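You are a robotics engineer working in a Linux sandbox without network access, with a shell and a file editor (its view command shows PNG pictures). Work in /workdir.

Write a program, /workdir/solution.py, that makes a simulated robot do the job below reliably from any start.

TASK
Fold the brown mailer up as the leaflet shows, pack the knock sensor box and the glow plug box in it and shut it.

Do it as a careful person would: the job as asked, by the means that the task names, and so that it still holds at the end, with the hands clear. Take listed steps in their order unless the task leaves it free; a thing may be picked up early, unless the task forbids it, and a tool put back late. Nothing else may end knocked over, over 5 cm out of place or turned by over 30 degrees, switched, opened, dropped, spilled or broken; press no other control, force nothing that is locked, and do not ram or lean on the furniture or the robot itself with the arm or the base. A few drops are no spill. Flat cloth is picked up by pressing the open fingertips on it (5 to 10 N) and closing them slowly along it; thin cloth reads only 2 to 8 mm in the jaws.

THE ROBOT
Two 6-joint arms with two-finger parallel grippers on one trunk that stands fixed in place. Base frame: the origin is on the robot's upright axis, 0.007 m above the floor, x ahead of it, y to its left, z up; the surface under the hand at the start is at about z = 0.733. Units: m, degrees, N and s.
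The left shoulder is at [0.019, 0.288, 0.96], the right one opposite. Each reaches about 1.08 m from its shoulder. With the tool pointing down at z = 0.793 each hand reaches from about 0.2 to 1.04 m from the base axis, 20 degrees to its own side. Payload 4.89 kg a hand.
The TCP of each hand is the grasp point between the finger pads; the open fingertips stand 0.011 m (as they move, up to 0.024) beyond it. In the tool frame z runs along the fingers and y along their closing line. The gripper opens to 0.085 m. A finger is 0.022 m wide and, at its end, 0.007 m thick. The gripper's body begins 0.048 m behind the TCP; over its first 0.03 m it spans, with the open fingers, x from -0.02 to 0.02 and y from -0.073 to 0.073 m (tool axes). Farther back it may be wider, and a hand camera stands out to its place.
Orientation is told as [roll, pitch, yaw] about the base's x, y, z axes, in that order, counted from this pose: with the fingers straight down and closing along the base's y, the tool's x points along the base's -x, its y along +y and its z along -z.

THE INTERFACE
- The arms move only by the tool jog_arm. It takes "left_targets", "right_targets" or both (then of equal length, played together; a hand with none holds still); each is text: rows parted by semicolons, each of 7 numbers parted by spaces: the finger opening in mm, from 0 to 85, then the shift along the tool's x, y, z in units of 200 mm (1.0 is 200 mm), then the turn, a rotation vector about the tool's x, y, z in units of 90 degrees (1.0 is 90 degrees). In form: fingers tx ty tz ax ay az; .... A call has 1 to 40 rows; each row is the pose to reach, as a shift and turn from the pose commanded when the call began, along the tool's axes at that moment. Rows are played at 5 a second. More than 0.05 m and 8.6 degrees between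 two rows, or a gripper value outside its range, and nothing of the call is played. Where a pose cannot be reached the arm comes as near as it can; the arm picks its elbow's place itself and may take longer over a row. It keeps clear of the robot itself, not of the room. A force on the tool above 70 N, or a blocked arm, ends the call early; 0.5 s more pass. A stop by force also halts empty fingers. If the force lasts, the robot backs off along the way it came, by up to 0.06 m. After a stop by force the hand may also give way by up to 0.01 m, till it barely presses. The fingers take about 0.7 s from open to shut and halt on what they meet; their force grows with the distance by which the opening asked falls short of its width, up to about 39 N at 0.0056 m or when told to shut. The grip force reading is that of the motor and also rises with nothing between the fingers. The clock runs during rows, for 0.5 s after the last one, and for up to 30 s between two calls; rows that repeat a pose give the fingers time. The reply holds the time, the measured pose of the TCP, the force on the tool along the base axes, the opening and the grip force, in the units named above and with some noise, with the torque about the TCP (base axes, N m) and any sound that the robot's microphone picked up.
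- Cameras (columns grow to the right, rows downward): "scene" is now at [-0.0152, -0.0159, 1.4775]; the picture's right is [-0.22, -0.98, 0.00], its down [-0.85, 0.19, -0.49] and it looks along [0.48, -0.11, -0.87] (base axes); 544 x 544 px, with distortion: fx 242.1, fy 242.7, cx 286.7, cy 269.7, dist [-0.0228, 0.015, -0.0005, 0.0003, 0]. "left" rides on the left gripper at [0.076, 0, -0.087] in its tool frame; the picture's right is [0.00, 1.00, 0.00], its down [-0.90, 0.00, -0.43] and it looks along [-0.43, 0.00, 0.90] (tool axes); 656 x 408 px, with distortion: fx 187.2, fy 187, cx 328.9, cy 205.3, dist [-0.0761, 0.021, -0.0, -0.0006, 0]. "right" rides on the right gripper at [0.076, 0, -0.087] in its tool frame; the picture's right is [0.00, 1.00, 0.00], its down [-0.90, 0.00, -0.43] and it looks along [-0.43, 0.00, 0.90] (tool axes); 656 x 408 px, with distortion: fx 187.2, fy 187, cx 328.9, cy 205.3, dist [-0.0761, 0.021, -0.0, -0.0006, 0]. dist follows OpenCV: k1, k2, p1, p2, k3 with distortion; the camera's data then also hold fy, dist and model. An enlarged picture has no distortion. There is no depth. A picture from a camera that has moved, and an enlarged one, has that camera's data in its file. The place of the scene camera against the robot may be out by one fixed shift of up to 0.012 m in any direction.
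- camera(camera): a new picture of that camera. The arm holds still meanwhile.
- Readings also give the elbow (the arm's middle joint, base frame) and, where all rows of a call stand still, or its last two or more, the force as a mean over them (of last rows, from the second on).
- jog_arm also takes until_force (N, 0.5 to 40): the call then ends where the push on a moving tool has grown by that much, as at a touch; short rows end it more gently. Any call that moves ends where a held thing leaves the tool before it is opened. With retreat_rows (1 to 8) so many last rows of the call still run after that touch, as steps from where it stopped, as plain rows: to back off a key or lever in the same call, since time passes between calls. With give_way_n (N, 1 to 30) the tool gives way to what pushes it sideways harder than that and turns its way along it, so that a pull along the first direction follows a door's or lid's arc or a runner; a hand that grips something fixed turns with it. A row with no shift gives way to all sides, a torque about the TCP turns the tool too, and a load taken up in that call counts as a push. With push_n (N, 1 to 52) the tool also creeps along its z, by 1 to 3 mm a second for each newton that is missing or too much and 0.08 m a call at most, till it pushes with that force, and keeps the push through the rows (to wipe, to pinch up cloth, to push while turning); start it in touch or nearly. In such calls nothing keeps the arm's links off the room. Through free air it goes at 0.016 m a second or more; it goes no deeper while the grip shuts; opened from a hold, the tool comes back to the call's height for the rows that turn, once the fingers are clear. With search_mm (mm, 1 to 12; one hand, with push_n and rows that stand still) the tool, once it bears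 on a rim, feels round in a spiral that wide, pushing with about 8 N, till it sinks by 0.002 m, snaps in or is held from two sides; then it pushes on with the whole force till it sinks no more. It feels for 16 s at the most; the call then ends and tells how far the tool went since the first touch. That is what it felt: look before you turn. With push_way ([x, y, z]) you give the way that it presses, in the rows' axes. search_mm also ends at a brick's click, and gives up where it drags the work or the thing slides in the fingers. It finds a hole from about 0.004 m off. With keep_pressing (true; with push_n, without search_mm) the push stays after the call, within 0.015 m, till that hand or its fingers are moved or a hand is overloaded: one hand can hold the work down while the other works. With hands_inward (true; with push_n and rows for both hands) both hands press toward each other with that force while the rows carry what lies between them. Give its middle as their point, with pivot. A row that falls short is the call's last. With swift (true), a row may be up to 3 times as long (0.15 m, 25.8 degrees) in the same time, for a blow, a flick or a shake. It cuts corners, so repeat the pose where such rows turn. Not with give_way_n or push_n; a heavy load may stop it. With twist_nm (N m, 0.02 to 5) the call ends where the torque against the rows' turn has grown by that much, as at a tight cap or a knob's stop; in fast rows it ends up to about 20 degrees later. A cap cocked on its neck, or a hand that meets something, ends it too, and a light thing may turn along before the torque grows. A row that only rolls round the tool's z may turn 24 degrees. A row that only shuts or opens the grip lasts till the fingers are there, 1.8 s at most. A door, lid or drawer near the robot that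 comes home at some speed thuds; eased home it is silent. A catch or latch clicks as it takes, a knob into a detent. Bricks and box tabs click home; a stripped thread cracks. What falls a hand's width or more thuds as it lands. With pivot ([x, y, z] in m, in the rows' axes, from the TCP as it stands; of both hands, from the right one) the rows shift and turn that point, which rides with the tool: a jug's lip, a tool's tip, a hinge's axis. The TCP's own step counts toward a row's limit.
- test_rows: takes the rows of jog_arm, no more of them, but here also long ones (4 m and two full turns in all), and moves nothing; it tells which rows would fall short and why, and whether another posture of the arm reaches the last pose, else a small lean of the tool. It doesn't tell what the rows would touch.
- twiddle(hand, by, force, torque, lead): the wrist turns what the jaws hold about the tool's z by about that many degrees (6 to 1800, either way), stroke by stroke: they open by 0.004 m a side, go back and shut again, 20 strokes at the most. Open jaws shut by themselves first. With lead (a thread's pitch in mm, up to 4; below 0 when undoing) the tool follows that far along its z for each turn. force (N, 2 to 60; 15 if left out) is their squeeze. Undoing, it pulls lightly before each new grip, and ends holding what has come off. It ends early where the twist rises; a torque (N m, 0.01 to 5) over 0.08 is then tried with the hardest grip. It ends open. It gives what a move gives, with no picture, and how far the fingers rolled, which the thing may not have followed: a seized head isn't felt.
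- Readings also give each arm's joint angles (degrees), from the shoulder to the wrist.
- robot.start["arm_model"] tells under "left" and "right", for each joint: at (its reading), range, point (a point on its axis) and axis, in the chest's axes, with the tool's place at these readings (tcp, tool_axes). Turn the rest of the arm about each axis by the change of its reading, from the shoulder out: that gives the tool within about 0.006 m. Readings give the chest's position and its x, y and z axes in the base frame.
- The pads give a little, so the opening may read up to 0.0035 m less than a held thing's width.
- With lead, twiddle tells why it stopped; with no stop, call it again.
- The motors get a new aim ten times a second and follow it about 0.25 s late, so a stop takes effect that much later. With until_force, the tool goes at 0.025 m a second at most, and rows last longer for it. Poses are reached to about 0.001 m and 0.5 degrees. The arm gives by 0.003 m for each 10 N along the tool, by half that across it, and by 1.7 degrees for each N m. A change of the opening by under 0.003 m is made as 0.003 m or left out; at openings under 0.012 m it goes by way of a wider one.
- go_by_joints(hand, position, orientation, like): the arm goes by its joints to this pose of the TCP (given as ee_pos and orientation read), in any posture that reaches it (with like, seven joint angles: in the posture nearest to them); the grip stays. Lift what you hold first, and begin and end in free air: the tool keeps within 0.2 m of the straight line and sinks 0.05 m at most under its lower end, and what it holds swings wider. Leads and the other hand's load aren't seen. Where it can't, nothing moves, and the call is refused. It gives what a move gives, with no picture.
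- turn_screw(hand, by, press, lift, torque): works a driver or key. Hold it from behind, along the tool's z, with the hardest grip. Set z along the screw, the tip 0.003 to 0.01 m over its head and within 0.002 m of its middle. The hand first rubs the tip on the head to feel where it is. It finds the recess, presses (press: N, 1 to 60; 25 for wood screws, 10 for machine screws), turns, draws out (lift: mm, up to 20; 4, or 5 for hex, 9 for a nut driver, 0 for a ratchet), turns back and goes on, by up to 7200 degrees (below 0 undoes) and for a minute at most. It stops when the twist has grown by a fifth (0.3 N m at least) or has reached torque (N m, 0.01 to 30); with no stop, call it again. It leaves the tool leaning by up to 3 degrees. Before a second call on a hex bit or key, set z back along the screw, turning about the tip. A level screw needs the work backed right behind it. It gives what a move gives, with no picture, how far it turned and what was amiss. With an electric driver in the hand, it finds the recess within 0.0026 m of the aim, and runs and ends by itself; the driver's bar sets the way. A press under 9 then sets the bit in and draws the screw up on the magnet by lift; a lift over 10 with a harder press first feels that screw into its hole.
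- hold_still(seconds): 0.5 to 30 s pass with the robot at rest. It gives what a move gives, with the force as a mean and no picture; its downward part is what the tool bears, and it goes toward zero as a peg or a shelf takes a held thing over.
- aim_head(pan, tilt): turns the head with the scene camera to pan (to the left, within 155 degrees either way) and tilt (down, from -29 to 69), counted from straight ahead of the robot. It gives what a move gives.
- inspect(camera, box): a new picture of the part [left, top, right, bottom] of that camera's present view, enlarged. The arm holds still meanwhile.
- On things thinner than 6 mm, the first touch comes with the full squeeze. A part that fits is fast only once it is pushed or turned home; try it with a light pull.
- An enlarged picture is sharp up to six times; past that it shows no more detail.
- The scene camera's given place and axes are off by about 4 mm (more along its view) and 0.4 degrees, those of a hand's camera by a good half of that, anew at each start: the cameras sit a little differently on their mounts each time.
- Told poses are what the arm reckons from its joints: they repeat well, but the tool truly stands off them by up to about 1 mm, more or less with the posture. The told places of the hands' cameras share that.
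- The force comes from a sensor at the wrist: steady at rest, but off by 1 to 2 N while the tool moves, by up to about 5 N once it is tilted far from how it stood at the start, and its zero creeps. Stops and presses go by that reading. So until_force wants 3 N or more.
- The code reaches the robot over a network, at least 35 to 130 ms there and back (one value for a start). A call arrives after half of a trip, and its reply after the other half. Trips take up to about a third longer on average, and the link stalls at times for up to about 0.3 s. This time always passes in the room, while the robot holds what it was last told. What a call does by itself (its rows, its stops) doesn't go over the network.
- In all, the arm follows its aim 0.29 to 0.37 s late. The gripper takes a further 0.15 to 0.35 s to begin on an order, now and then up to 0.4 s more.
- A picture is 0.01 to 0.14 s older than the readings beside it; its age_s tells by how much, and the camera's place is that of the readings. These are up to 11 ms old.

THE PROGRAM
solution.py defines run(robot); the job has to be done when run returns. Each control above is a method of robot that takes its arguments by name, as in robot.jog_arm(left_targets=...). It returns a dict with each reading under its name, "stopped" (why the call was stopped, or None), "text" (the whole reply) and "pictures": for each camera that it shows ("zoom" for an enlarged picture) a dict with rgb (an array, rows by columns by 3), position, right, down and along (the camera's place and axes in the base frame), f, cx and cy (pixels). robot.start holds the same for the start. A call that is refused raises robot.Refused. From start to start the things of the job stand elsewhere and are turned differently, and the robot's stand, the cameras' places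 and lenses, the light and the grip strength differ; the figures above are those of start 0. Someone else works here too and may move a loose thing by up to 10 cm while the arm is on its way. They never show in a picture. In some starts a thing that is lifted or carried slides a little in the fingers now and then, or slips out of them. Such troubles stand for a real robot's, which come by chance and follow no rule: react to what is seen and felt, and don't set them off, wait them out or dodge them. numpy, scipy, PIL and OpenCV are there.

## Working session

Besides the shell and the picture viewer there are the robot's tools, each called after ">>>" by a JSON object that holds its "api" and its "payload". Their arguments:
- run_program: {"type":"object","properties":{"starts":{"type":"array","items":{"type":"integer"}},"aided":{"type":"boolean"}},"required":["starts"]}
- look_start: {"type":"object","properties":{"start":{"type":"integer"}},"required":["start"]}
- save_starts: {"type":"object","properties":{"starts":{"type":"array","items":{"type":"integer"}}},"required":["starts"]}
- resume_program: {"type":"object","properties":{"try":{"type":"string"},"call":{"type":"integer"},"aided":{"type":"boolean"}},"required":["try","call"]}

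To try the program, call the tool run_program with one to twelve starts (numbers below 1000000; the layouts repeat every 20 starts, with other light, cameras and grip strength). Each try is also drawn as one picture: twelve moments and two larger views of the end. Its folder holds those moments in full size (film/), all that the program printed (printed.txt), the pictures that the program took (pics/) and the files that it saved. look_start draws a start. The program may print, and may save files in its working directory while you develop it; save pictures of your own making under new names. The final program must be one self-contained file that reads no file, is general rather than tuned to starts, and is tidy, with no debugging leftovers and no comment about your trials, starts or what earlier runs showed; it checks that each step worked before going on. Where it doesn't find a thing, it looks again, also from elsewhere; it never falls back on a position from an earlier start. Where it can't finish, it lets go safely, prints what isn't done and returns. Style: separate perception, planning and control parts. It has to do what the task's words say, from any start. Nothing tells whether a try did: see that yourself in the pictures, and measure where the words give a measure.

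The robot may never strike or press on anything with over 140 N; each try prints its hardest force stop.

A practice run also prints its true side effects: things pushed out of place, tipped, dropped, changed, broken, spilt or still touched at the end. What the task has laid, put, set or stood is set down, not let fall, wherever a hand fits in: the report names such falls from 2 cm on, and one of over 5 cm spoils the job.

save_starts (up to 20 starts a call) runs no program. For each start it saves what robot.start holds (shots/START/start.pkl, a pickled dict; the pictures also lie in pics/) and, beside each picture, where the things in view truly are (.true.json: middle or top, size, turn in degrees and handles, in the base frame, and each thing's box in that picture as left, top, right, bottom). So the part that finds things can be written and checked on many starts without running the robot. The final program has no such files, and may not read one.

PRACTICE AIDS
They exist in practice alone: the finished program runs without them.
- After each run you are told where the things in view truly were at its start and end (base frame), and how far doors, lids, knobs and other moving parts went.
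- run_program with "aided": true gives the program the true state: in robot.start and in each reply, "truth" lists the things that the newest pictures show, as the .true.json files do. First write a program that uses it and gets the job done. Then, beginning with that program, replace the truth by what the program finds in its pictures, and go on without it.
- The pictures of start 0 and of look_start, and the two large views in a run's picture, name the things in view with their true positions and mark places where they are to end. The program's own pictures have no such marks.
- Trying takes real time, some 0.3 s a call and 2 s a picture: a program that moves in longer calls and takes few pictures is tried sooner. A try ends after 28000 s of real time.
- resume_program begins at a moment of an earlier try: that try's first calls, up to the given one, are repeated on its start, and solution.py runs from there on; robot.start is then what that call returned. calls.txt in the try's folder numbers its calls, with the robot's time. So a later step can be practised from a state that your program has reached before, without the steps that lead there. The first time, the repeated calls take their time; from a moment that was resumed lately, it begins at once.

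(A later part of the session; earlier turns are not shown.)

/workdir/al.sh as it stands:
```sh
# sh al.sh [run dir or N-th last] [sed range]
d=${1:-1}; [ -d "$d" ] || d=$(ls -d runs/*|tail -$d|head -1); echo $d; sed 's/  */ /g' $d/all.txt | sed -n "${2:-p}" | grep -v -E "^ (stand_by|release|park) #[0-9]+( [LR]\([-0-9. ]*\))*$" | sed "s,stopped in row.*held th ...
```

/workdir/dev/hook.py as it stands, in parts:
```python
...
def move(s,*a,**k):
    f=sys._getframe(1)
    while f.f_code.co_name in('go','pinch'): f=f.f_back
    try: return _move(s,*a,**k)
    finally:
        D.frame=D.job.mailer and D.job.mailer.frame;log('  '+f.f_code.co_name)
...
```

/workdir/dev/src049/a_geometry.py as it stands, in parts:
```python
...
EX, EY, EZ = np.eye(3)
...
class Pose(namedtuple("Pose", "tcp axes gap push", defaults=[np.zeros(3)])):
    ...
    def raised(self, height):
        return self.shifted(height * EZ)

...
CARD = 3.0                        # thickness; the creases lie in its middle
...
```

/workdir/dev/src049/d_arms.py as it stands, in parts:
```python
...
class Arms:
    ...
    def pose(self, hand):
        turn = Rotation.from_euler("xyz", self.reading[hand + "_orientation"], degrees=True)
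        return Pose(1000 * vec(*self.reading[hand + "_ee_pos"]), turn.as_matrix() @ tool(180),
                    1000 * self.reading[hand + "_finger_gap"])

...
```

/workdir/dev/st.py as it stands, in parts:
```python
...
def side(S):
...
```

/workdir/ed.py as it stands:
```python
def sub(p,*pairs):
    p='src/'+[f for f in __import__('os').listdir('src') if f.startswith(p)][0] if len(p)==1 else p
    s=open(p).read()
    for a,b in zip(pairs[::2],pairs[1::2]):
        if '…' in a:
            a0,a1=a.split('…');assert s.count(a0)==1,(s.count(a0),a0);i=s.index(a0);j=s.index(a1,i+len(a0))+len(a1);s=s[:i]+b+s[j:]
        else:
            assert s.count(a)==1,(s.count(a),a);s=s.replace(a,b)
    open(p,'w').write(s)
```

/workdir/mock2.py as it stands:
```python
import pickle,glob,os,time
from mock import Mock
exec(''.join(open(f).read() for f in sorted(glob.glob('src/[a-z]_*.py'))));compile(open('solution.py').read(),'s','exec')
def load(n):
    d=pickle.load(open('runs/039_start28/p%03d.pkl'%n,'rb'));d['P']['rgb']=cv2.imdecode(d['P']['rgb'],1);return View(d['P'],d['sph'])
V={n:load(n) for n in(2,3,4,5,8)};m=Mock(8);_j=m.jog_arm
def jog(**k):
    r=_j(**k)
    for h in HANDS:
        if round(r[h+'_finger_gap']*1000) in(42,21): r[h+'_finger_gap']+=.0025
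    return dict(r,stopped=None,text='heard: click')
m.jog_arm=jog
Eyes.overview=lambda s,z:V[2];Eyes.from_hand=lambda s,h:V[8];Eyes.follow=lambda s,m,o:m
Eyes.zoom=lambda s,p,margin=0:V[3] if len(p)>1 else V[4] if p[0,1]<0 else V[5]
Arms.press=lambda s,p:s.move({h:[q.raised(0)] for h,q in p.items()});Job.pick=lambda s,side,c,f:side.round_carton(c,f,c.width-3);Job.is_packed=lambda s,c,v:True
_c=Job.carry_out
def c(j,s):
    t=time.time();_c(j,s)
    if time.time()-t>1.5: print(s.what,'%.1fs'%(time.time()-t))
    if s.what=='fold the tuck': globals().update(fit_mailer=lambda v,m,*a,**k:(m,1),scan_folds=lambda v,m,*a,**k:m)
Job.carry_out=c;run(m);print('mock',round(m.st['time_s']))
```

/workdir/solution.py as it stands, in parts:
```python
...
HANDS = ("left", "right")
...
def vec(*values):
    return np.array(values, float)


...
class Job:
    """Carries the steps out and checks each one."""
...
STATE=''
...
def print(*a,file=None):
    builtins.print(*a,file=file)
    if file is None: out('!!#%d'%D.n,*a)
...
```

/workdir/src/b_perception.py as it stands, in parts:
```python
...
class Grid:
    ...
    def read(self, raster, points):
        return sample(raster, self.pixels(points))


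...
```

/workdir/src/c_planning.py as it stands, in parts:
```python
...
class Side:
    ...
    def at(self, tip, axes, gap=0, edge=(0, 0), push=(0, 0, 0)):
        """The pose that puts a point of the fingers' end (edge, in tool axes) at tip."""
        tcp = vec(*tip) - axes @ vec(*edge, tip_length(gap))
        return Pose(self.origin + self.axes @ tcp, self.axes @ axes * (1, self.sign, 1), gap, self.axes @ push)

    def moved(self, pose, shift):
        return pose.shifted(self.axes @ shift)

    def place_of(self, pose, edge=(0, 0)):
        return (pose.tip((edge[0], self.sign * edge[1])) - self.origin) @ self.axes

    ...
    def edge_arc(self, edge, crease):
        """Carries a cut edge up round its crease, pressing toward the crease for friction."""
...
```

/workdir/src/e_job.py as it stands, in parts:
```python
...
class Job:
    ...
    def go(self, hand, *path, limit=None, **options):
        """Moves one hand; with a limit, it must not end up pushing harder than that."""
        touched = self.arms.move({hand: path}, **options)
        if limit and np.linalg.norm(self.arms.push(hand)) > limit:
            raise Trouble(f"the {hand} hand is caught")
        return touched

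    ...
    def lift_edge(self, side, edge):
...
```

```bash
cd /workdir && sh al.sh runs/052_start58 '/> lift the front/,$p' | cut -c1-260 | head -90; echo ======; sh al.sh runs/052_start67 '/> lift the front/,$p' | cut -c1-260 | head -90
```

```text
runs/052_start58
> lift the front wall
 hold #50 L(-12 39 134.5)
 look #51 q0.96 (-0.8 -0.6 -0.2|-0.4)
 press #52 L(-12 39 15.6)
 press #53 L(-12 39 7.8)F(-0 4 42)
 look #54 q0.95 (-0.9 -0.5 -0.2|-0.4)
 lift_edge #55 R(28 -140 8.7)
 lift_edge #56 R(28 -141 -0.2)F(0 0 3)
 lift_edge #57 R(28 -131 0.1)F(-0 -10 1)
 >> #58 ['stopped in row 7 (left hand): the force on the tool passed its limit at 70 N (the readings are from ']
 lift_edge #58 L(-13 38 8.6)F(-3 0 4) R(26 -132 7.0) x=410
!!#58 Trying to lift the front wall: stopped in row 7 (left hand): the force on the tool passed its limit at 70 N (the readings are from after the stop); the commanded po
 let_go #59 R(25 -132 77.8)
 let_go #60 L(-43 54 67.7)
 look #62 q0.96 (-0.9 -1.2 -0.2|-0.3)
 carton #64 head ([4.4, -3.9], 0)
 carton #66 head ([-0.6, 0.9], 0)
 slide #67 L(-189 11 112.7) R(188 9 113.1)
 look #68 q0.97 (-0.9 -1.4 -0.2|-0.3)
 press #69 L(-190 10 11.1) R(188 9 11.9)
 press #70 L(-190 11 3.6)F(-1 0 13) R(188 9 3.5)F(2 1 10)
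 look #71 q0.98 (-0.8 -1.5 -0.2|-0.3)
 slide #72 L(-189 11 3.4)F(0 -5 14) R(188 6 3.4)F(2 7 12) x=407
 slide #73 L(-189 11 22.0) R(188 7 22.4)
 look #75 q0.97 (-1.0 -1.2 -0.2|-0.4)
 carton #77 head ([4.4, -4.1], -1)
 carton #79 head ([-0.5, 0.7], 0)
 hold #80 L(-12 40 133.6)
 look #81 q0.95 (-0.8 -1.2 -0.2|-0.4)
 press #82 L(-12 38 15.4)
 press #83 L(-12 39 7.5)F(-3 4 42)
 look #84 q0.95 (-1.0 -1.0 -0.2|-0.4)
 lift_edge #85 R(28 -141 10.3)
 lift_edge #86 R(28 -141 -1.1)F(-0 -1 2)
 lift_edge #87 R(27 -128 2.5)F(1 -4 8)
 lift_edge #88 R(28 -94 76.7)
 look #90 q0.95 (-1.1 -1.2 -0.2|-0.4)
 lift_edge #91 R(27 -140 8.5)
 lift_edge #92 R(28 -141 -1.7)
 lift_edge #93 R(28 -131 1.2)F(-1 -7 1)
 lift_edge #94 R(27 -99 77.8)
 look #96 q0.95 (-1.1 -1.2 -0.2|-0.5)
 lift_edge #97 R(27 -141 8.2)
 lift_edge #98 R(28 -141 -0.3)
 lift_edge #99 R(27 -131 0.3)F(-0 -11 0)
 >> #100 ['stopped in row 3 (left hand): the force on the tool passed its limit at 70 N (the readings are from ']
 lift_edge #100 L(-13 38 8.2)F(-2 1 4) R(25 -132 0.6) x=409
!!#100 Trying to lift the front wall: stopped in row 3 (left hand): the force on the tool passed its limit at 70 N (the readings are from after the stop); the commanded p
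 let_go #101 L(-42 55 68.3)F(-1 -0 -2)
 let_go #102 R(27 -133 70.6)
 look #104 q0.96 (-0.9 -1.1 -0.2|-0.4)
 carton #106 head ([3.9, -4.1], 0)
 carton #108 head ([-0.5, 0.7], 0)
 slide #109 L(-190 11 113.6) R(189 9 112.8)
 look #110 q0.96 (-1.0 -1.4 -0.2|-0.4)
 press #111 L(-190 11 11.5) R(188 7 12.2)
 press #112 L(-190 12 3.8)F(-1 -1 12) R(188 7 3.6)F(-2 2 11)
 look #113 q0.98 (-0.7 -1.6 -0.2|-0.3)
 slide #114 L(-190 12 3.7)F(0 -6 12) R(188 6 3.7)F(1 6 11) x=406
 slide #115 L(-191 11 23.3) R(188 5 22.8)
 look #117 q0.96 (-1.0 -1.4 -0.2|-0.4)
 carton #119 head ([4.0, -4.2], 1)
 carton #121 head ([-0.5, 1.1], 1)
 hold #122 L(-12 39 134.4)
 look #123 q0.95 (-0.8 -1.3 -0.2|-0.4)
 press #124 L(-12 39 15.4)F(-0 0 -2)
 press #125 L(-13 39 7.8)F(-3 3 42)
 look #126 q0.95 (-0.9 -1.3 -0.2|-0.5)
 lift_edge #127 R(28 -142 9.4)
 lift_edge #128 R(28 -141 -1.8)
 lift_edge #129 R(28 -131 1.1)F(1 -10 1)
 >> #130 ['stopped in row 10 (left hand): the force on the tool passed its limit at 70 N (the readings are from']
 lift_edge #130 L(-13 40 8.5)F(-2 0 2) R(29 -129 15.5)
!!#130 Trying to lift the front wall: stopped in row 10 (left hand): the force on the tool passed its limit at 70 N (the readings are from after the stop); the commanded 
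 let_go #131 R(28 -129 86.3)
 let_go #132 L(-44 56 67.9)F(-0 -0 -2)
 look #134 q0.97 (-0.9 -1.1 -0.2|-0.3)
!!#134 Stopped: 5 tries to lift the front wall failed. Not done: lift the front wall; fold the front wall up; lift the tuck; lift the back wall; fold the back wall up; ma
======
runs/052_start67
> lift the front wall
 hold #54 L(-11 39 135.1)F(-1 -2 -2)
 look #55 q0.99 (0.2 -0.2 0.1|0.1)
 press #56 L(-11 40 16.5)F(-1 -2 -2)
 press #57 L(-11 40 8.1)F(-1 2 41)
 look #58 q0.98 (0.2 -0.1 0.1|0.1)
 lift_edge #59 R(29 -141 9.4)
 lift_edge #60 R(31 -140 -1.5)
 lift_edge #61 R(31 -131 1.7)F(1 -12 2)
 lift_edge #62 R(30 -100 77.7)
 look #64 q0.99 (0.2 -0.1 0.1|0.1)
 lift_edge #65 R(31 -140 9.3)
 lift_edge #66 R(31 -140 -1.8)
 lift_edge #67 R(31 -130 1.3)F(2 -13 2)
 lift_edge #68 L(-12 38 7.8)F(-3 4 41) R(29 -98 77.3) x=620
 look #70 q0.98 (0.2 -0.1 0.1|0.1)
 lift_edge #71 R(31 -139 8.9)
 lift_edge #72 R(30 -141 -1.6)
 lift_edge #73 R(31 -130 1.6)F(2 -13 2)
 lift_edge #74 R(29 -99 78.3) x=622 yaw=-80
 look #76 q0.98 (0.1 0.0 0.1|0.1)
 lift_edge #77 R(30 -138 8.0)
 lift_edge #78 R(31 -140 -1.9)
 lift_edge #79 R(31 -131 1.6)F(2 -9 0)
 lift_edge #80 R(30 -98 77.6)
 look #82 q0.98 (-0.4 0.0 0.1|0.1)
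 lift_edge #83 R(30 -140 9.1)
 lift_edge #84 R(30 -141 -2.0)
 lift_edge #85 R(30 -130 1.1)F(0 -10 1)
 lift_edge #86 R(30 -98 77.7)
 look #88 q0.97 (-0.2 -0.0 0.1|0.1)
!!#88 Stopped: 5 tries to lift the front wall failed. Not done: lift the front wall; fold the front wall up; lift the tuck; lift the back wall; fold the back wall up; mak
 let_go #89 L(-42 55 68.9)F(-1 -1 -3)
```

```bash
cd /workdir && cat src/a_geometry.py dev/hook.py; cat mk.sh
```

```text
"""Fold the brown mailer, pack the knock sensor box and the glow plug box in it and shut it.

Lengths are in mm, angles in degrees, forces in N. The mailer's frame lies on the bench under
the middle of its base: X toward its right wall, Y toward its lid, Z up.
"""
import re
from collections import namedtuple
from functools import partial

import cv2
import numpy as np
from scipy import ndimage
from scipy.optimize import least_squares, minimize
from scipy.spatial import ConvexHull
from scipy.spatial.transform import Rotation

# =============================================================================================
# Geometry: frames, the robot, the mailer and the boxes
# =============================================================================================

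HANDS = ("left", "right")
EX, EY, EZ = np.eye(3)


class Trouble(Exception):
    """A step did not work."""


def vec(*values):
    return np.array(values, float)


def sin(angle):
    return np.sin(np.radians(angle))


def cos(angle):
    return np.cos(np.radians(angle))


def bearing(x, y):
    return float(np.degrees(np.arctan2(y, x)))


def wrap(angle, period=360):
    return (angle + period / 2) % period - period / 2


def rot(axis, angle):
    return cv2.Rodrigues(np.radians(angle) * np.asarray(axis, float))[0]


def rectangle(x0, x1, y0, y1):
    return [(x0, y0), (x1, y0), (x1, y1), (x0, y1)]


def prism(outline, bottom, top):
    return np.array([(x, y, z) for z in (bottom, top) for x, y in outline], float)


class Frame:
    """An upright frame in the robot's base frame."""

    def __init__(self, origin, yaw):
        self.origin, self.yaw, self.axes = vec(*origin), yaw, rot(EZ, yaw)

    def to_base(self, points):
        return self.origin + np.asarray(points, float) @ self.axes.T

    def to_local(self, points):
        return (np.asarray(points, float) - self.origin) @ self.axes

    def shifted(self, shift):
        return Frame(self.origin + shift, self.yaw)

    def apart(self, other, radius=100):
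        """About how far a point at this radius moves from one frame to the other."""
        turn = np.radians(abs(wrap(other.yaw - self.yaw)))
        return np.linalg.norm((other.origin - self.origin)[:2]) + radius * turn


class Pose(namedtuple("Pose", "tcp axes gap push", defaults=[np.zeros(3)])):
    """A hand's place and tool axes in the base frame, its fingers' opening and the force that it exerts."""

    def shifted(self, shift):
        return Pose(self.tcp + shift, self.axes, self.gap)

    def raised(self, height):
        return self.shifted(height * EZ)

    def drawn_back(self, distance):
        return self.shifted(-distance * self.axes[:, 2])

    def opened(self, gap):
        return self._replace(gap=gap)

    def tip(self, edge=(0, 0)):
        return self.tcp + self.axes @ vec(*edge, tip_length(self.gap))


def tip_length(gap):
    """How far the fingertips stand beyond the TCP."""
    return np.sqrt(57.49 ** 2 - (gap / 2 - 5.7) ** 2) - 33


def tool(camera, lean=0, toward=0):
    """Axes of a downward tool with its camera at one bearing, its body leaning toward another."""
    return rot((-sin(toward), cos(toward), 0), lean) @ rot(EZ, camera - 180) @ np.diag([-1.0, 1, -1])


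def joint_axes(model, angles):
    """Points (m, from the chest) and directions of an arm's joint axes, and its TCP."""
    turn, shift, points, axes = np.eye(3), np.zeros(3), [], []
    for point, axis, at, angle in zip(model["point"], model["axis"], model["at"], angles):
        points.append(turn @ point + shift)
        axes.append(turn @ axis)
        step = rot(axes[-1], angle - at)
        turn, shift = step @ turn, step @ (shift - points[-1]) + points[-1]
    return np.array(points), np.array(axes), turn @ model["tcp"] + shift


CARD = 3.0                        # thickness; the creases lie in its middle
HALF_X, HALF_Y = 88.2, 56.5       # the base, crease to crease
WALL, RIM, INNER = 63.0, 6.8, 61.5
EAR_X, EAR = 84.8, 52.5
LID, TUCK = 109.4, 56.6
WING_X = 77.1
TOP = WALL + CARD / 2             # height of the creases at the top of the walls
MIDDLE = vec(0, 80, 0)            # of the flat blank

Panel = namedtuple("Panel", "parent crease outward outline")


def cut_panels():
    """The panels of the flat blank, each after the one that it hangs on."""
    lid, tuck = HALF_Y + WALL, HALF_Y + WALL + LID
    rim, inner = HALF_X + WALL, HALF_X + WALL + RIM
    corner = [(52 + 20 * cos(a), tuck + TUCK - 20 + 20 * sin(a)) for a in (0, 30, 60, 90)]
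    panels = {
        "base": Panel(None, (0, 0), (1, 0), rectangle(-HALF_X, HALF_X, -HALF_Y, HALF_Y)),
        "front wall": Panel("base", (0, -HALF_Y), (0, -1), rectangle(-EAR_X, EAR_X, -lid, -HALF_Y)),
        "back wall": Panel("base", (0, HALF_Y), (0, 1), rectangle(-EAR_X, EAR_X, HALF_Y, lid)),
        "lid": Panel("back wall", (0, lid), (0, 1), rectangle(-WING_X, WING_X, lid, tuck)),
        "tuck": Panel("lid", (0, tuck), (0, 1),
                      [(-72, tuck), (72, tuck)] + corner + [(-x, y) for x, y in corner[::-1]]),
    }
    ear = [(0, 3), (EAR, 3), (EAR, 46.5), (26, 61), (0, 61)]
    wing = [(0, 4), (10, 6), (24, 13), (37, 26), (54, 48), (54, 84), (0, 102)]
    for side, s in zip(HANDS, (-1, 1)):
        for name, parent, x, outline in (
                ("front ear", "front wall", EAR_X, [(EAR_X + w, -HALF_Y - h) for w, h in ear]),
                ("back ear", "back wall", EAR_X, [(EAR_X + w, HALF_Y + h) for w, h in ear]),
                ("wing", "lid", WING_X, [(WING_X + w, lid + h) for w, h in wing]),
                ("outer wall", "base", HALF_X, rectangle(HALF_X, rim, -57, 57)),
                ("rim", side + " outer wall", rim, rectangle(rim, inner, -53, 53)),
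                ("inner wall", side + " rim", inner,
                 [(inner, -53), (inner + INNER, -50.5), (inner + INNER, 50.5), (inner, 53)])):
            panels[f"{side} {name}"] = Panel(parent, (s * x, 0), (s, 0), [(s * u, v) for u, v in outline])
    return panels


PANELS = cut_panels()
PRISMS = {name: prism(panel.outline, 0, CARD) for name, panel in PANELS.items()}


class Mailer(namedtuple("Mailer", "frame folds")):
    """Where the mailer lies and how far each panel is folded from flat."""

    def folded(self, folds):
        return Mailer(self.frame, {**self.folds, **folds})

    def lid_lies_flat(self):
        return self.folds.get("back wall", 0) < 70

    def places(self):
        """For each panel, the turn and shift that take it from the flat blank to where it is folded."""
        places = {None: (np.eye(3), np.zeros(3))}
        for name, panel in PANELS.items():
            axes, origin = places[panel.parent]
            crease = vec(*panel.crease, CARD / 2)
            turn = rot((panel.outward[1], -panel.outward[0], 0), self.folds.get(name, 0))
            places[name] = axes @ turn, origin + axes @ (crease - turn @ crease)
        return places

    def point(self, name, x, y):
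        """Where a point of the flat blank has gone, in the mailer's frame."""
        axes, origin = self.places()[name]
        return origin + axes @ (x, y, CARD / 2)

    def corners(self):
        """The corners of every panel in the base frame."""
        places = self.places()
        return [self.frame.to_base(PRISMS[name] @ places[name][0].T + places[name][1]) for name in PANELS]


class Carton(namedtuple("Carton", "name length width height hue")):
    """A box to be packed."""

    def corners(self, frame):
        x, y = self.length / 2, self.width / 2
        return frame.to_base(prism(rectangle(-x, x, -y, y), 0, self.height))


KNOCK_SENSOR_BOX = Carton("knock sensor box", 85, 45, 18, 178)
GLOW_PLUG_BOX = Carton("glow plug box", 105, 24, 21, 358)
CARTONS = (KNOCK_SENSOR_BOX, GLOW_PLUG_BOX)

# ---------------------------------------------------------------- dev hook
import time,pickle,json,os
np.set_printoptions(precision=1,suppress=True,linewidth=200)
class D: T={};n=0;seen={};new=set();t0=time.time();frame=None;keep=True
def out(*a,files=('log.txt','all.txt')):
    for n in files:
        with open(n,'a') as f: print(*a,file=f)
def _note(r):
    D.new=set()
    for t in r.get('truth') or []: D.T[t['name']]=t;D.new.add(t['name'])
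def true_frame():
    m=D.T['brown mailer'];yaw=m['yaw'];M=rot(EZ,yaw)[:2,:2]
    P={'back wall':(0,56.5),'front wall':(0,-56.5),'left outer wall':(-88.2,0),'right outer wall':(88.2,0)}
    A=[(0,0)];B=[vec(*m['centre'][:2])*1000]
    for n in D.new:
        if n[13:] in P: A.append(P[n[13:]]);B.append(vec(*D.T[n]['pivot'][:2])*1000)
    o=(np.array(B)-np.array(A,float)@M.T).mean(0);num=den=0
    for n in D.new:
        k=n[13:];t=D.T[n]
        for key in('centre','pivot'):
            if key not in t or not n.startswith('brown'): continue
            q=M.T@(vec(*t[key][:2])*1000-o)
            if k.endswith(('er wall','wall top')): num+=q[0]*q[1];den+=q[0]**2
            if k in('back wall','front wall','lid','tuck flap'): num-=q[0]*q[1];den+=q[1]**2
    return Frame((*o,m['foot_top_z'][0]*1000),wrap(yaw+np.degrees(num/(den+3000))+90)-90)
def true_folds():
    return {n[13:].replace('wall top','rim').replace('lid wing','wing').replace('tuck flap','tuck'):t['now'] for n,t in D.T.items() if n.startswith('brown') and 'now' in t}
_call=Arms.call;_init=Arms.__init__
def call(s,control,**k):
    r=_call(s,control,**k);D.n+=1;_note(r)
    extra=[l for l in r['text'].split('\n') if l and not l.startswith(('left_','right_','chest','head ','time_s','left joints allow','right joints allow','stops so far'))]
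    if extra and control in('jog_arm','hold_still','go_by_joints'): out('   >> #%d'%D.n,[e[:100] for e in extra])
    if control=='hold_still': log('  rest')
    if control in('camera','inspect') and D.keep:
        P=dict(next(iter(r['pictures'].values())));P['rgb']=cv2.imencode('.png',P['rgb'])[1]
        pickle.dump(dict(P=P,cam=k['camera'],sph=s.spheres(),T=dict(D.T),new=D.new),open('p%03d.pkl'%D.n,'wb'))
    return r
def init(s,robot):
    if 'arm_model' not in robot.start: robot.start['arm_model']=AM
    _init(s,robot);_note(robot.start);D.arms=s
Arms.call=call;Arms.__init__=init
def log(tag='',files=('all.txt',)):
    s=D.arms;t='';F=true_frame() if D.T else D.frame
    if F is None: return out(tag,'#%d'%D.n,files=files)
    for h in HANDS:
        p,f=s.pose(h).tip(),-s.push(h)@F.axes;o=D.seen.get(h)
        if o is None or np.abs(p-o[0]).max()>.8 or np.abs(f-o[1]).max()>2.5:
            D.seen[h]=(p,f)
            if p[2]<F.origin[2]+230: t+=' %s(%.0f %.0f %.1f)'%(h[0].upper(),*F.to_local(p))+('g%.1f'%s.pose(h).gap if 1<s.pose(h).gap<50 else '')
            t+=('F(%.0f %.0f %.0f)'%tuple(f) if np.abs(f).max()>1.5 else '')
    if D.T:
        for k,v in [(''.join(w[0] for w in n.split()),a) for n,a in sorted(true_folds().items())]+[('x',F.origin[0]),('y',F.origin[1]),('yaw',F.yaw),('tilt',D.T['brown mailer']['tilt'])]:
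            if abs(v-D.seen.get(k,0))>=1.5: D.seen[k]=v;t+=' %s=%.0f'%(k,v)
    out(tag,'#%d'%D.n+t,files=files)
AM={'left': {'at': [1.32, 18.45, 0.0, 80.21, 98.67, 90.07, 1.37], 'point': [[0.06, 0.42, 0.0], [0.0568, 0.282, 0.0], [0.0568, 0.282, 0.0], [0.1943, 0.4099, 0.4032], [0.5817, 0.401, 0.3441], [0.5788, 0.274, 0.3441], [0.6788, 0.2719, 0.2442]], 'axis': [[0.0, 0.0, -1.0], [0.023, 0.9997, 0.0], [0.0, 0.0, 0.0], [0.023, 0.9997, 0.0], [-0.023, -0.9997, 0.0], [0.9997, -0.023, 0.0002], [-0.0002, -0.0013, 1.0]], 'tcp': [0.6788, 0.2721, 0.1021]}, 'right': {'at': [10.01, 13.51, 0.0, 86.82, 100.34, 89.99, 10.02], 'point': [[0.06, -0.42, 0.0], [0.036, -0.2841, 0.0], [0.036, -0.2841, 0.0], [0.1566, -0.3958, 0.4132], [0.5363, -0.3288, 0.3429], [0.5142, -0.2037, 0.3429], [0.6127, -0.1863, 0.2429]], 'axis': [[0.0, 0.0, 1.0], [-0.1739, 0.9848, 0.0], [0.0, 0.0, 0.0], [-0.1739, 0.9848, 0.0], [0.1739, -0.9848, 0.0], [-0.9848, -0.1739, -0.0001], [0.0001, 0.0002, -1.0]], 'tcp': [0.6127, -0.1863, 0.1009]}}
AM={h:{k:np.array(v) for k,v in m.items()} for h,m in AM.items()}

import sys,zlib,base64,builtins
_move=Arms.move;_follow=Eyes.follow;_fit=fit_mailer;_carry_out=Job.carry_out;_jinit=Job.__init__;_steps=Job.steps
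def move(s,*a,**k):
    f=sys._getframe(1)
    while f.f_code.co_name in('go','pinch'): f=f.f_back
    try: return _move(s,*a,**k)
    finally:
        D.frame=D.job.mailer and D.job.mailer.frame;log('  '+f.f_code.co_name)
def fit_mailer(*a,**k):
    r=_fit(*a,**k);D.q=r[1];return r
def follow(s,*a):
    m=_follow(s,*a);t='q%.2f'%D.q;ab=lambda n:''.join(w[0] for w in n.split())
    if D.T:
        F=true_frame();T=true_folds();t+=' (%.1f %.1f %.1f|%.1f)'%(*F.to_local(m.frame.origin),wrap(m.frame.yaw-F.yaw))
        t+=''.join(' %s %.0f/%.0f'%(ab(n),m.folds.get(n,0),v) for n,v in T.items() if abs(m.folds.get(n,0)-v)>5)
    else:
        t+=' (%.0f %.0f|%.0f)'%(*m.frame.origin[:2],m.frame.yaw)+''.join(' %s%.0f'%(ab(n),m.folds[n]) for n in a[1])
    D.look=t;out('  look #%d'%D.n,t,files=('all.txt',));return m
def print(*a,file=None):
    builtins.print(*a,file=file)
    if file is None: out('!!#%d'%D.n,*a)
def carry_out(j,step):
    if STOP and step.what.startswith(STOP): raise SystemExit
    m=j.mailer;b=j.bench
    st=dict(what=step.what,n=D.n,off=j.eyes.offset,m=m and (m.frame.origin,m.frame.yaw,m.folds),holds=j.holds,aim={h:tuple(p) for h,p in j.arms.aim.items()},b=b and (b.inside.astype('i2'),b.room.astype('i2')),T=D.T)
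    open('state%03d'%D.n,'wb').write(base64.b64encode(zlib.compress(pickle.dumps(st))))
    out('>',step.what,files=('all.txt',));n=D.n;_carry_out(j,step)
    T=true_folds();out('#%d'%n,step.what.replace('the ',''),'t%.0f'%j.arms.reading['time_s'],'='+','.join('%.0f'%T.get(k,999) for k in step.folds) if T and step.folds else '',D.look)
def jinit(j,robot):
    global STATE
    D.job=j
    if robot.start['time_s']==0: STATE=''
    if STATE:
        st=D.st=pickle.loads(zlib.decompress(base64.b64decode(STATE)));D.n=st['n'];D.T=st['T'] if robot.start.get('truth') else {}
    _jinit(j,robot)
    if STATE:
        j.eyes.offset=st['off'];j.mailer=Mailer(Frame(*st['m'][:2]),st['m'][2]);j.holds=st['holds'];j.arms.aim={h:Pose(*p) for h,p in st['aim'].items()}
        if st['b']: j.bench=object.__new__(Bench);j.bench.grid=Grid((620,0),(460,600),3);j.bench.inside,j.bench.room=st['b']
def steps(j):
    L=list(_steps(j));return L[[s.what for s in L].index(D.st['what']):] if STATE else L
Arms.move=move;Eyes.follow=follow;Job.carry_out=carry_out;Job.__init__=jinit;Job.steps=steps

def fine(*names):
    T=true_folds();out('     ',' '.join('%s=%.1f'%(''.join(w[0] for w in n.split()),T[n]) for n in names),'g',[('%.1f/%.0f'%(D.arms.pose(h).gap,D.arms.reading[h+'_gripper_force'])) for h in HANDS],files=('all.txt',))

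_lc=locate_carton
def locate_carton(view,carton,z):
    f=_lc(view,carton,z);t=D.T.get(carton.name)
    out('  carton #%d'%D.n,'hand' if view.position[2]<1300 else 'head',f and ((Frame(1000*vec(*t['centre']),t['yaw']).to_local(f.origin)[:2].round(1).tolist(),round(wrap(f.yaw-t['yaw'],180))) if t else f.origin),files=('all.txt',));return f
# sh mk.sh [stop-step-prefix] [state file] [extra.py]
{ cat src/[a-z]_*.py; echo; echo "STOP='$1'"; echo "STATE='$([ -n "$2" ] && cat $2)'"; cat dev/hook.py $3; } > solution.py; python3 mock2.py || { echo 'syntax error here' > solution.py; echo BUILD FAILED; }
```

```bash
cd /workdir && cp -r src dev/src052 && cat > /tmp/e1.py <<'EOF'
from ed import sub
sub('e', '''    def lift_edge(self, side, edge):…    def lift_front(self):''', '''    def lift_edge(self, side, edge):
        """Feels for a cut edge, in line with the holder, sets the fingers down beside it and carries it up."""
        hand, outward, holding = side.worker, edge.outward, self.arms.aim[side.holder]

        def finger(tip, push=(0, 0, 0)):
            return side.at(tip, edge.axes, 0, edge.finger_edge, push)

        def touch(*path):
            self.go(hand, *path, step=4, wait=2, limit=25)
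            return side.place_of(self.arms.pose(hand), edge.finger_edge)

        along = np.cross(EZ, outward)
        end = edge.crease + edge.length * outward
        end += (side.place_of(self.arms.pose(side.holder)) - end) @ along * along
        on_top = finger(end - 12 * outward + CARD / 2 * EZ, -5 * EZ)
        self.go(hand, on_top.raised(75), on_top.raised(8), wait=1, limit=12)
        end[2] = np.clip(touch(on_top)[2] - CARD, -2, 2) + 0.9
        beside = finger(end + 6 * outward)
        self.go(hand, on_top.raised(8), beside.raised(10), step=10)
        end = touch(beside, beside, finger(end, -6 * outward))
        end[2] = touch(finger(end + 0.4 * outward), finger(end + 0.4 * outward - EZ, -7 * EZ))[2]
        arc = side.edge_arc(edge, end - edge.length * outward)
        self.arms.move({hand: [*arc, arc[-1], arc[-1], side.moved(arc[-1], 30 * outward + 14 * EZ)],
                        side.holder: [holding._replace(push=5 * outward)] * (len(arc) - 3) + [holding]})

    def lift_front(self):''')
sub('c', '''            push = (np.interp(angle, [0, 12, 30, 90], [0, 250, 250, 150]) / edge.length * tangent''', '''            push = (np.interp(angle, [0, 2, 12, 30, 90], [-350, 0, 250, 250, 150]) / edge.length * tangent''')
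EOF
python3 -c "import sys; sys.path.insert(0,'.'); exec(open('/tmp/e1.py').read())"; ls runs/052_start58 runs/052_start67 runs/052_start48 runs/052_start49 | grep -E "state|runs" | tr '\n' ' '; for s in 58 67 48 49; do grep -B1 "> lift the front" runs/052_start$s/all.txt | head -2; done
```

```text
runs/052_start48: state001 state011 state017 state065 state088 state094 state114 state121 state140 state158 state172 state181 state197 state206 state212 state219 state235 state248 state255 state272 state294 state314 state335 state359 state370 runs/052_start49: state001 state011 state016 state050 state067 state073 state087 state094 state113 state118 state133 state142 state158 state167 state173 state180 state207 state220 state227 state242 state264 state284 state305 state329 state340 runs/052_start58: state001 state011 state016 state049 runs/052_start67: state001 state011 state017 state053 #16 lay blank square t56  q0.96 (-0.9 -0.6 -0.2|-0.3)
> lift the front wall
#17 lay blank square t84  q0.99 (0.4 -0.2 0.1|0.1)
> lift the front wall
#17 lay blank square t82  q0.97 (-0.5 0.5 -1.0|-0.2)
> lift the front wall
#16 lay blank square t65  q0.99 (-1.1 0.5 0.2|0.3)
> lift the front wall
```

```bash
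cd /workdir && python3 - <<'EOF'
from ed import sub
sub('e', 'holding._replace(push=5 * outward)', 'holding._replace(push=5 * side.axes @ outward)')
EOF
cat > dev/z3.py <<'EOF'
# states for several starts, chosen by the robot's time
import glob
EOF
cat > multi.py <<'EOF'
# python3 multi.py state1 state2 ... > dev/ms.py : lets one build resume several tries
import sys,pickle,zlib,base64
print('STATES=%r'%[open(f).read() for f in sys.argv[1:]])
print('''
_ji=Job.__init__
def _mj(j,robot):
    global STATE
    def d(S):
        st=pickle.loads(zlib.decompress(base64.b64decode(S)))
        return sum(np.linalg.norm(st['aim'][h][0][:2]-1000*vec(*robot.start[h+'_ee_pos'][:2])) for h in HANDS)
    if robot.start['time_s']: STATE=min(STATES,key=d)
    _ji(j,robot)
Job.__init__=_mj
''')
EOF
python3 multi.py runs/052_start48/state065 runs/052_start49/state050 runs/052_start58/state049 runs/052_start67/state053 > dev/ms.py; sh mk.sh "lift the back" "" dev/ms.py; wc -c solution.py
```

```text
The mailer is folded, packed and shut.
mock 598
362927 solution.py
```

>>> {"api": "resume_program", "payload": {"try": "052_start58", "call": 49, "aided": true}}

```text
start 58: the program ran to its end; ended at 139 s after 36 calls; force stops 0; side effects: return box is still touched; picture: runs/053_start58/film.png
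truly, at the start (base frame, m): brown mailer middle [0.431, 0.011, 0.736], turned -76.0 degrees; knock sensor box middle [0.681, -0.292, 0.743], turned -141.0 degrees; brown mailer inside top [0.435, 0.012, 0.737], turned -76.0 degrees; glow plug box middle [0.626, 0.28, 0.745], turned -102.0 degrees; brown mailer right inner wall middle [0.476, -0.173, 0.736], turned to 0.0 degrees (shut 90.0, open 0.0); brown mailer right wall top middle [0.468, -0.14, 0.736], turned to 0.0 degrees (shut 90.0, open 0.0); caliper pad middle [0.562, -0.481, 0.782], turned 96.0 degrees; brown mailer right back ear middle [0.541, -0.075, 0.736], turned to 0.0 degrees (shut 90.0, open 0.0); leaflet middle [0.816, 0.147, 0.867], turned -81.0 degrees; brown mailer right outer wall middle [0.46, -0.106, 0.736], turned to -0.0 degrees (shut 90.0, open 0.0); caliper pad middle [0.498, -0.488, 0.782], turned -84.0 degrees; lift table pump lever middle [0.487, 0.668, 1.011], turned to -0.0 degrees (shut 0.0, open 28.0); pad holder middle [0.53, -0.484, 0.746], turned -84.0 degrees; brown mailer right lid wing middle [0.625, -0.045, 0.736], turned to 0.0 degrees (shut 90.0, open 0.0); brown mailer right front ear middle [0.373, -0.117, 0.736], turned to -0.0 degrees (shut 90.0, open 0.0); brown mailer left lid wing middle [0.577, 0.15, 0.736], turned to 0.0 degrees (shut 90.0, open 0.0)
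truly, at the end (base frame, m): brown mailer middle [0.407, -0.002, 0.736], turned -89.0 degrees; knock sensor box middle [0.681, -0.292, 0.743], turned -141.0 degrees; brown mailer inside top [0.411, -0.001, 0.737], turned -89.0 degrees; glow plug box middle [0.626, 0.28, 0.745], turned -102.0 degrees; brown mailer front wall middle [0.353, -0.002, 0.767], turned to 95.2 degrees (shut 90.0, open 0.0); brown mailer left front ear middle [0.334, 0.1, 0.768], turned to -44.4 degrees (shut 90.0, open 0.0); brown mailer left outer wall middle [0.405, 0.118, 0.736], turned to 0.0 degrees (shut 90.0, open 0.0); brown mailer left wall top middle [0.404, 0.153, 0.736], turned to -0.1 degrees (shut 90.0, open 0.0); brown mailer back wall middle [0.495, 0.0, 0.736], turned to 0.0 degrees (shut 90.0, open 0.0); brown mailer left back ear middle [0.492, 0.11, 0.736], turned to 0.0 degrees (shut 90.0, open 0.0); brown mailer left inner wall middle [0.404, 0.188, 0.736], turned to 0.1 degrees (shut 90.0, open 0.0); brown mailer right front ear middle [0.338, -0.106, 0.768], turned to -44.4 degrees (shut 90.0, open 0.0); brown mailer right outer wall middle [0.409, -0.122, 0.736], turned to 0.0 degrees (shut 90.0, open 0.0); brown mailer right back ear middle [0.496, -0.11, 0.736], turned to 0.0 degrees (shut 90.0, open 0.0); brown mailer lid middle [0.581, 0.001, 0.736], turned to -0.0 degrees (shut 90.0, open 0.0); brown mailer right wall top middle [0.41, -0.156, 0.736], turned to -0.1 degrees (shut 90.0, open 0.0)
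truly, parts that move: brown mailer right inner wall turns from 90 (shut) to 0 (open) degrees: 0 at the start, 0 to 0.1 on the way, 0.1 at the end; brown mailer right wall top turns from 90 (shut) to 0 (open) degrees: 0 at the start, -0.1 to 0 on the way, -0.1 at the end; brown mailer right back ear turns from 90 (shut) to 0 (open) degrees: 0 at the start, 0 to 0 on the way, 0 at the end; brown mailer right outer wall turns from 90 (shut) to 0 (open) degrees: -0 at the start, -0 to -0 on the way, 0 at the end; lift table pump lever turns from 0 (shut) to 28 (open) degrees: -0 at the start, -0 to -0 on the way, -0 at the end; brown mailer right lid wing turns from 90 (shut) to 0 (open) degrees: 0 at the start, 0 to 0 on the way, 0 at the end; brown mailer right front ear turns from 90 (shut) to 0 (open) degrees: -0 at the start, -78.9 to -0 on the way, -44.4 at the end; brown mailer left lid wing turns from 90 (shut) to 0 (open) degrees: 0 at the start, 0 to 0 on the way, 0 at the end
```

>>> {"api": "resume_program", "payload": {"try": "052_start67", "call": 53, "aided": true}}

```text
start 67: the program ran to its end; ended at 168 s after 36 calls; force stops 0; side effects: return box is still touched; picture: runs/054_start67/film.png
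truly, at the start (base frame, m): brown mailer middle [0.728, 0.071, 0.742], turned -37.0 degrees; knock sensor box middle [0.793, -0.299, 0.749], turned -10.0 degrees; brown mailer inside top [0.731, 0.074, 0.743], turned -37.0 degrees; glow plug box middle [0.61, 0.31, 0.751], turned -40.0 degrees; brown mailer left lid wing middle [0.753, 0.271, 0.742], turned to 0.0 degrees (shut 90.0, open 0.0); brown mailer left back ear middle [0.692, 0.207, 0.742], turned to 0.0 degrees (shut 90.0, open 0.0); lift table pump lever middle [0.764, 0.712, 1.017], turned to -0.0 degrees (shut 0.0, open 28.0); brown mailer tuck flap middle [0.883, 0.277, 0.742], turned to -0.0 degrees (shut 90.0, open 0.0); brown mailer lid middle [0.833, 0.211, 0.742], turned to -0.0 degrees (shut 90.0, open 0.0); brown mailer left inner wall middle [0.577, 0.185, 0.742], turned to 0.0 degrees (shut 90.0, open 0.0); brown mailer left wall top middle [0.604, 0.164, 0.742], turned to 0.0 degrees (shut 90.0, open 0.0); brown mailer left outer wall middle [0.632, 0.143, 0.742], turned to -0.0 degrees (shut 90.0, open 0.0); brown mailer front wall middle [0.676, 0.001, 0.742], turned to 0.0 degrees (shut 90.0, open 0.0); brown mailer back wall middle [0.781, 0.142, 0.742], turned to -0.0 degrees (shut 90.0, open 0.0); brown mailer left front ear middle [0.588, 0.068, 0.742], turned to -0.0 degrees (shut 90.0, open 0.0); brown mailer right front ear middle [0.764, -0.064, 0.742], turned to -0.0 degrees (shut 90.0, open 0.0)
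truly, at the end (base frame, m): brown mailer middle [0.617, 0.152, 0.742], turned -82.0 degrees; knock sensor box middle [0.793, -0.299, 0.749], turned -10.0 degrees; brown mailer inside top [0.621, 0.152, 0.743], turned -82.0 degrees; glow plug box middle [0.746, 0.39, 0.751], turned 6.0 degrees; brown mailer front wall middle [0.564, 0.145, 0.773], turned to 95.2 degrees (shut 90.0, open 0.0); brown mailer right front ear middle [0.561, 0.04, 0.774], turned to -44.4 degrees (shut 90.0, open 0.0); brown mailer right outer wall middle [0.633, 0.033, 0.742], turned to 0.0 degrees (shut 90.0, open 0.0); brown mailer back wall middle [0.705, 0.164, 0.742], turned to 0.1 degrees (shut 90.0, open 0.0); brown mailer right wall top middle [0.638, -0.002, 0.742], turned to 0.2 degrees (shut 90.0, open 0.0); brown mailer right back ear middle [0.718, 0.055, 0.742], turned to 0.0 degrees (shut 90.0, open 0.0); brown mailer right inner wall middle [0.643, -0.036, 0.742], turned to 0.0 degrees (shut 90.0, open 0.0); brown mailer left front ear middle [0.533, 0.244, 0.774], turned to -44.4 degrees (shut 90.0, open 0.0); brown mailer left outer wall middle [0.601, 0.271, 0.742], turned to 0.0 degrees (shut 90.0, open 0.0); brown mailer left back ear middle [0.689, 0.272, 0.742], turned to 0.0 degrees (shut 90.0, open 0.0); brown mailer lid middle [0.79, 0.175, 0.742], turned to -0.1 degrees (shut 90.0, open 0.0); brown mailer left wall top middle [0.597, 0.305, 0.742], turned to -0.0 degrees (shut 90.0, open 0.0)
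truly, parts that move: brown mailer left lid wing turns from 90 (shut) to 0 (open) degrees: 0 at the start, 0 to 0 on the way, 0 at the end; brown mailer left back ear turns from 90 (shut) to 0 (open) degrees: 0 at the start, 0 to 0 on the way, 0 at the end; lift table pump lever turns from 0 (shut) to 28 (open) degrees: -0 at the start, -0 to -0 on the way, -0 at the end; brown mailer tuck flap turns from 90 (shut) to 0 (open) degrees: -0 at the start, -0 to 43 on the way, 43 at the end; brown mailer lid turns from 90 (shut) to 0 (open) degrees: -0 at the start, -0.1 to 0.2 on the way, -0.1 at the end; brown mailer left inner wall turns from 90 (shut) to 0 (open) degrees: 0 at the start, 0 to 0 on the way, -0 at the end; brown mailer left wall top turns from 90 (shut) to 0 (open) degrees: 0 at the start, 0 to 0 on the way, -0 at the end; brown mailer left outer wall turns from 90 (shut) to 0 (open) degrees: -0 at the start, -0 to -0 on the way, 0 at the end
```

```bash
cd /workdir && for d in runs/053* runs/054*; do echo $d; cut -c1-200 $d/all.txt | grep -v -E "^  (look|press|hold|stand_by|release|fold_front|rest)"; done
```

```text
runs/053_start58
> lift the front wall
  lift_edge #56 R(-13 -119 10.7)
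  touch #57 R(-13 -119 2.6)F(-1 2 5)
  lift_edge #58 R(-13 -137 11.2)
  touch #59 R(-13 -131 1.3)F(-1 -6 1)
  touch #60 R(-12 -132 -0.1)F(1 -0 4)
  lift_edge #61 R(-12 -98 76.8) fw=43
#50 lift front wall t86 =43 q0.96 (-0.8 -0.8 -0.2|-0.5)
> fold the front wall up
#63 fold front wall up t104 =95,-44,-44 q0.96 (-0.9 -0.6 -0.2|-0.4) fw 100/95
> lift the tuck
  lift_edge #78 R(-28 285 10.6)
  touch #79 R(-29 283 2.6)F(1 -0 5)
  lift_edge #80 R(-28 301 10.5)
  touch #81 R(-29 296 0.7)F(0 8 -0)
  touch #82 R(-29 297 -0.0)F(1 -0 9)
  lift_edge #83 R(-29 270 70.9) t=43
#69 lift tuck t139 =43 q0.99 (-1.1 -0.7 -0.2|-0.4) fw 102/95
runs/054_start67
> lift the front wall
  lift_edge #60 R(-12 -120 11.5)
  touch #61 R(-11 -119 2.1)F(-0 -1 4) fw=-2
  lift_edge #62 R(-12 -136 9.5) fw=-0
  touch #63 R(-12 -130 0.3)F(1 -8 2)
  touch #64 R(-11 -131 -4.9)
  lift_edge #65 R(-11 -98 71.4) fw=42
#54 lift front wall t114 =42 q0.99 (-0.2 -0.0 0.1|0.1)
> fold the front wall up
#67 fold front wall up t132 =95,-44,-44 q0.97 (-0.1 -0.7 0.1|0.1)
> lift the tuck
  lift_edge #82 L(31 282 8.4)
  touch #83 L(30 284 3.3)F(0 -3 6)
  lift_edge #84 L(30 303 11.4)
  touch #85 L(30 297 1.7)F(-1 8 -0)
  touch #86 L(30 298 0.6)F(1 0 6)
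  lift_edge #87 L(30 271 71.6) t=43
#73 lift tuck t168 =43 q1.00 (-0.3 -0.6 0.1|-0.0) t 51/43
```

```bash
cd /workdir && sh mk.sh
```

```text
The mailer is folded, packed and shut.
mock 598
```

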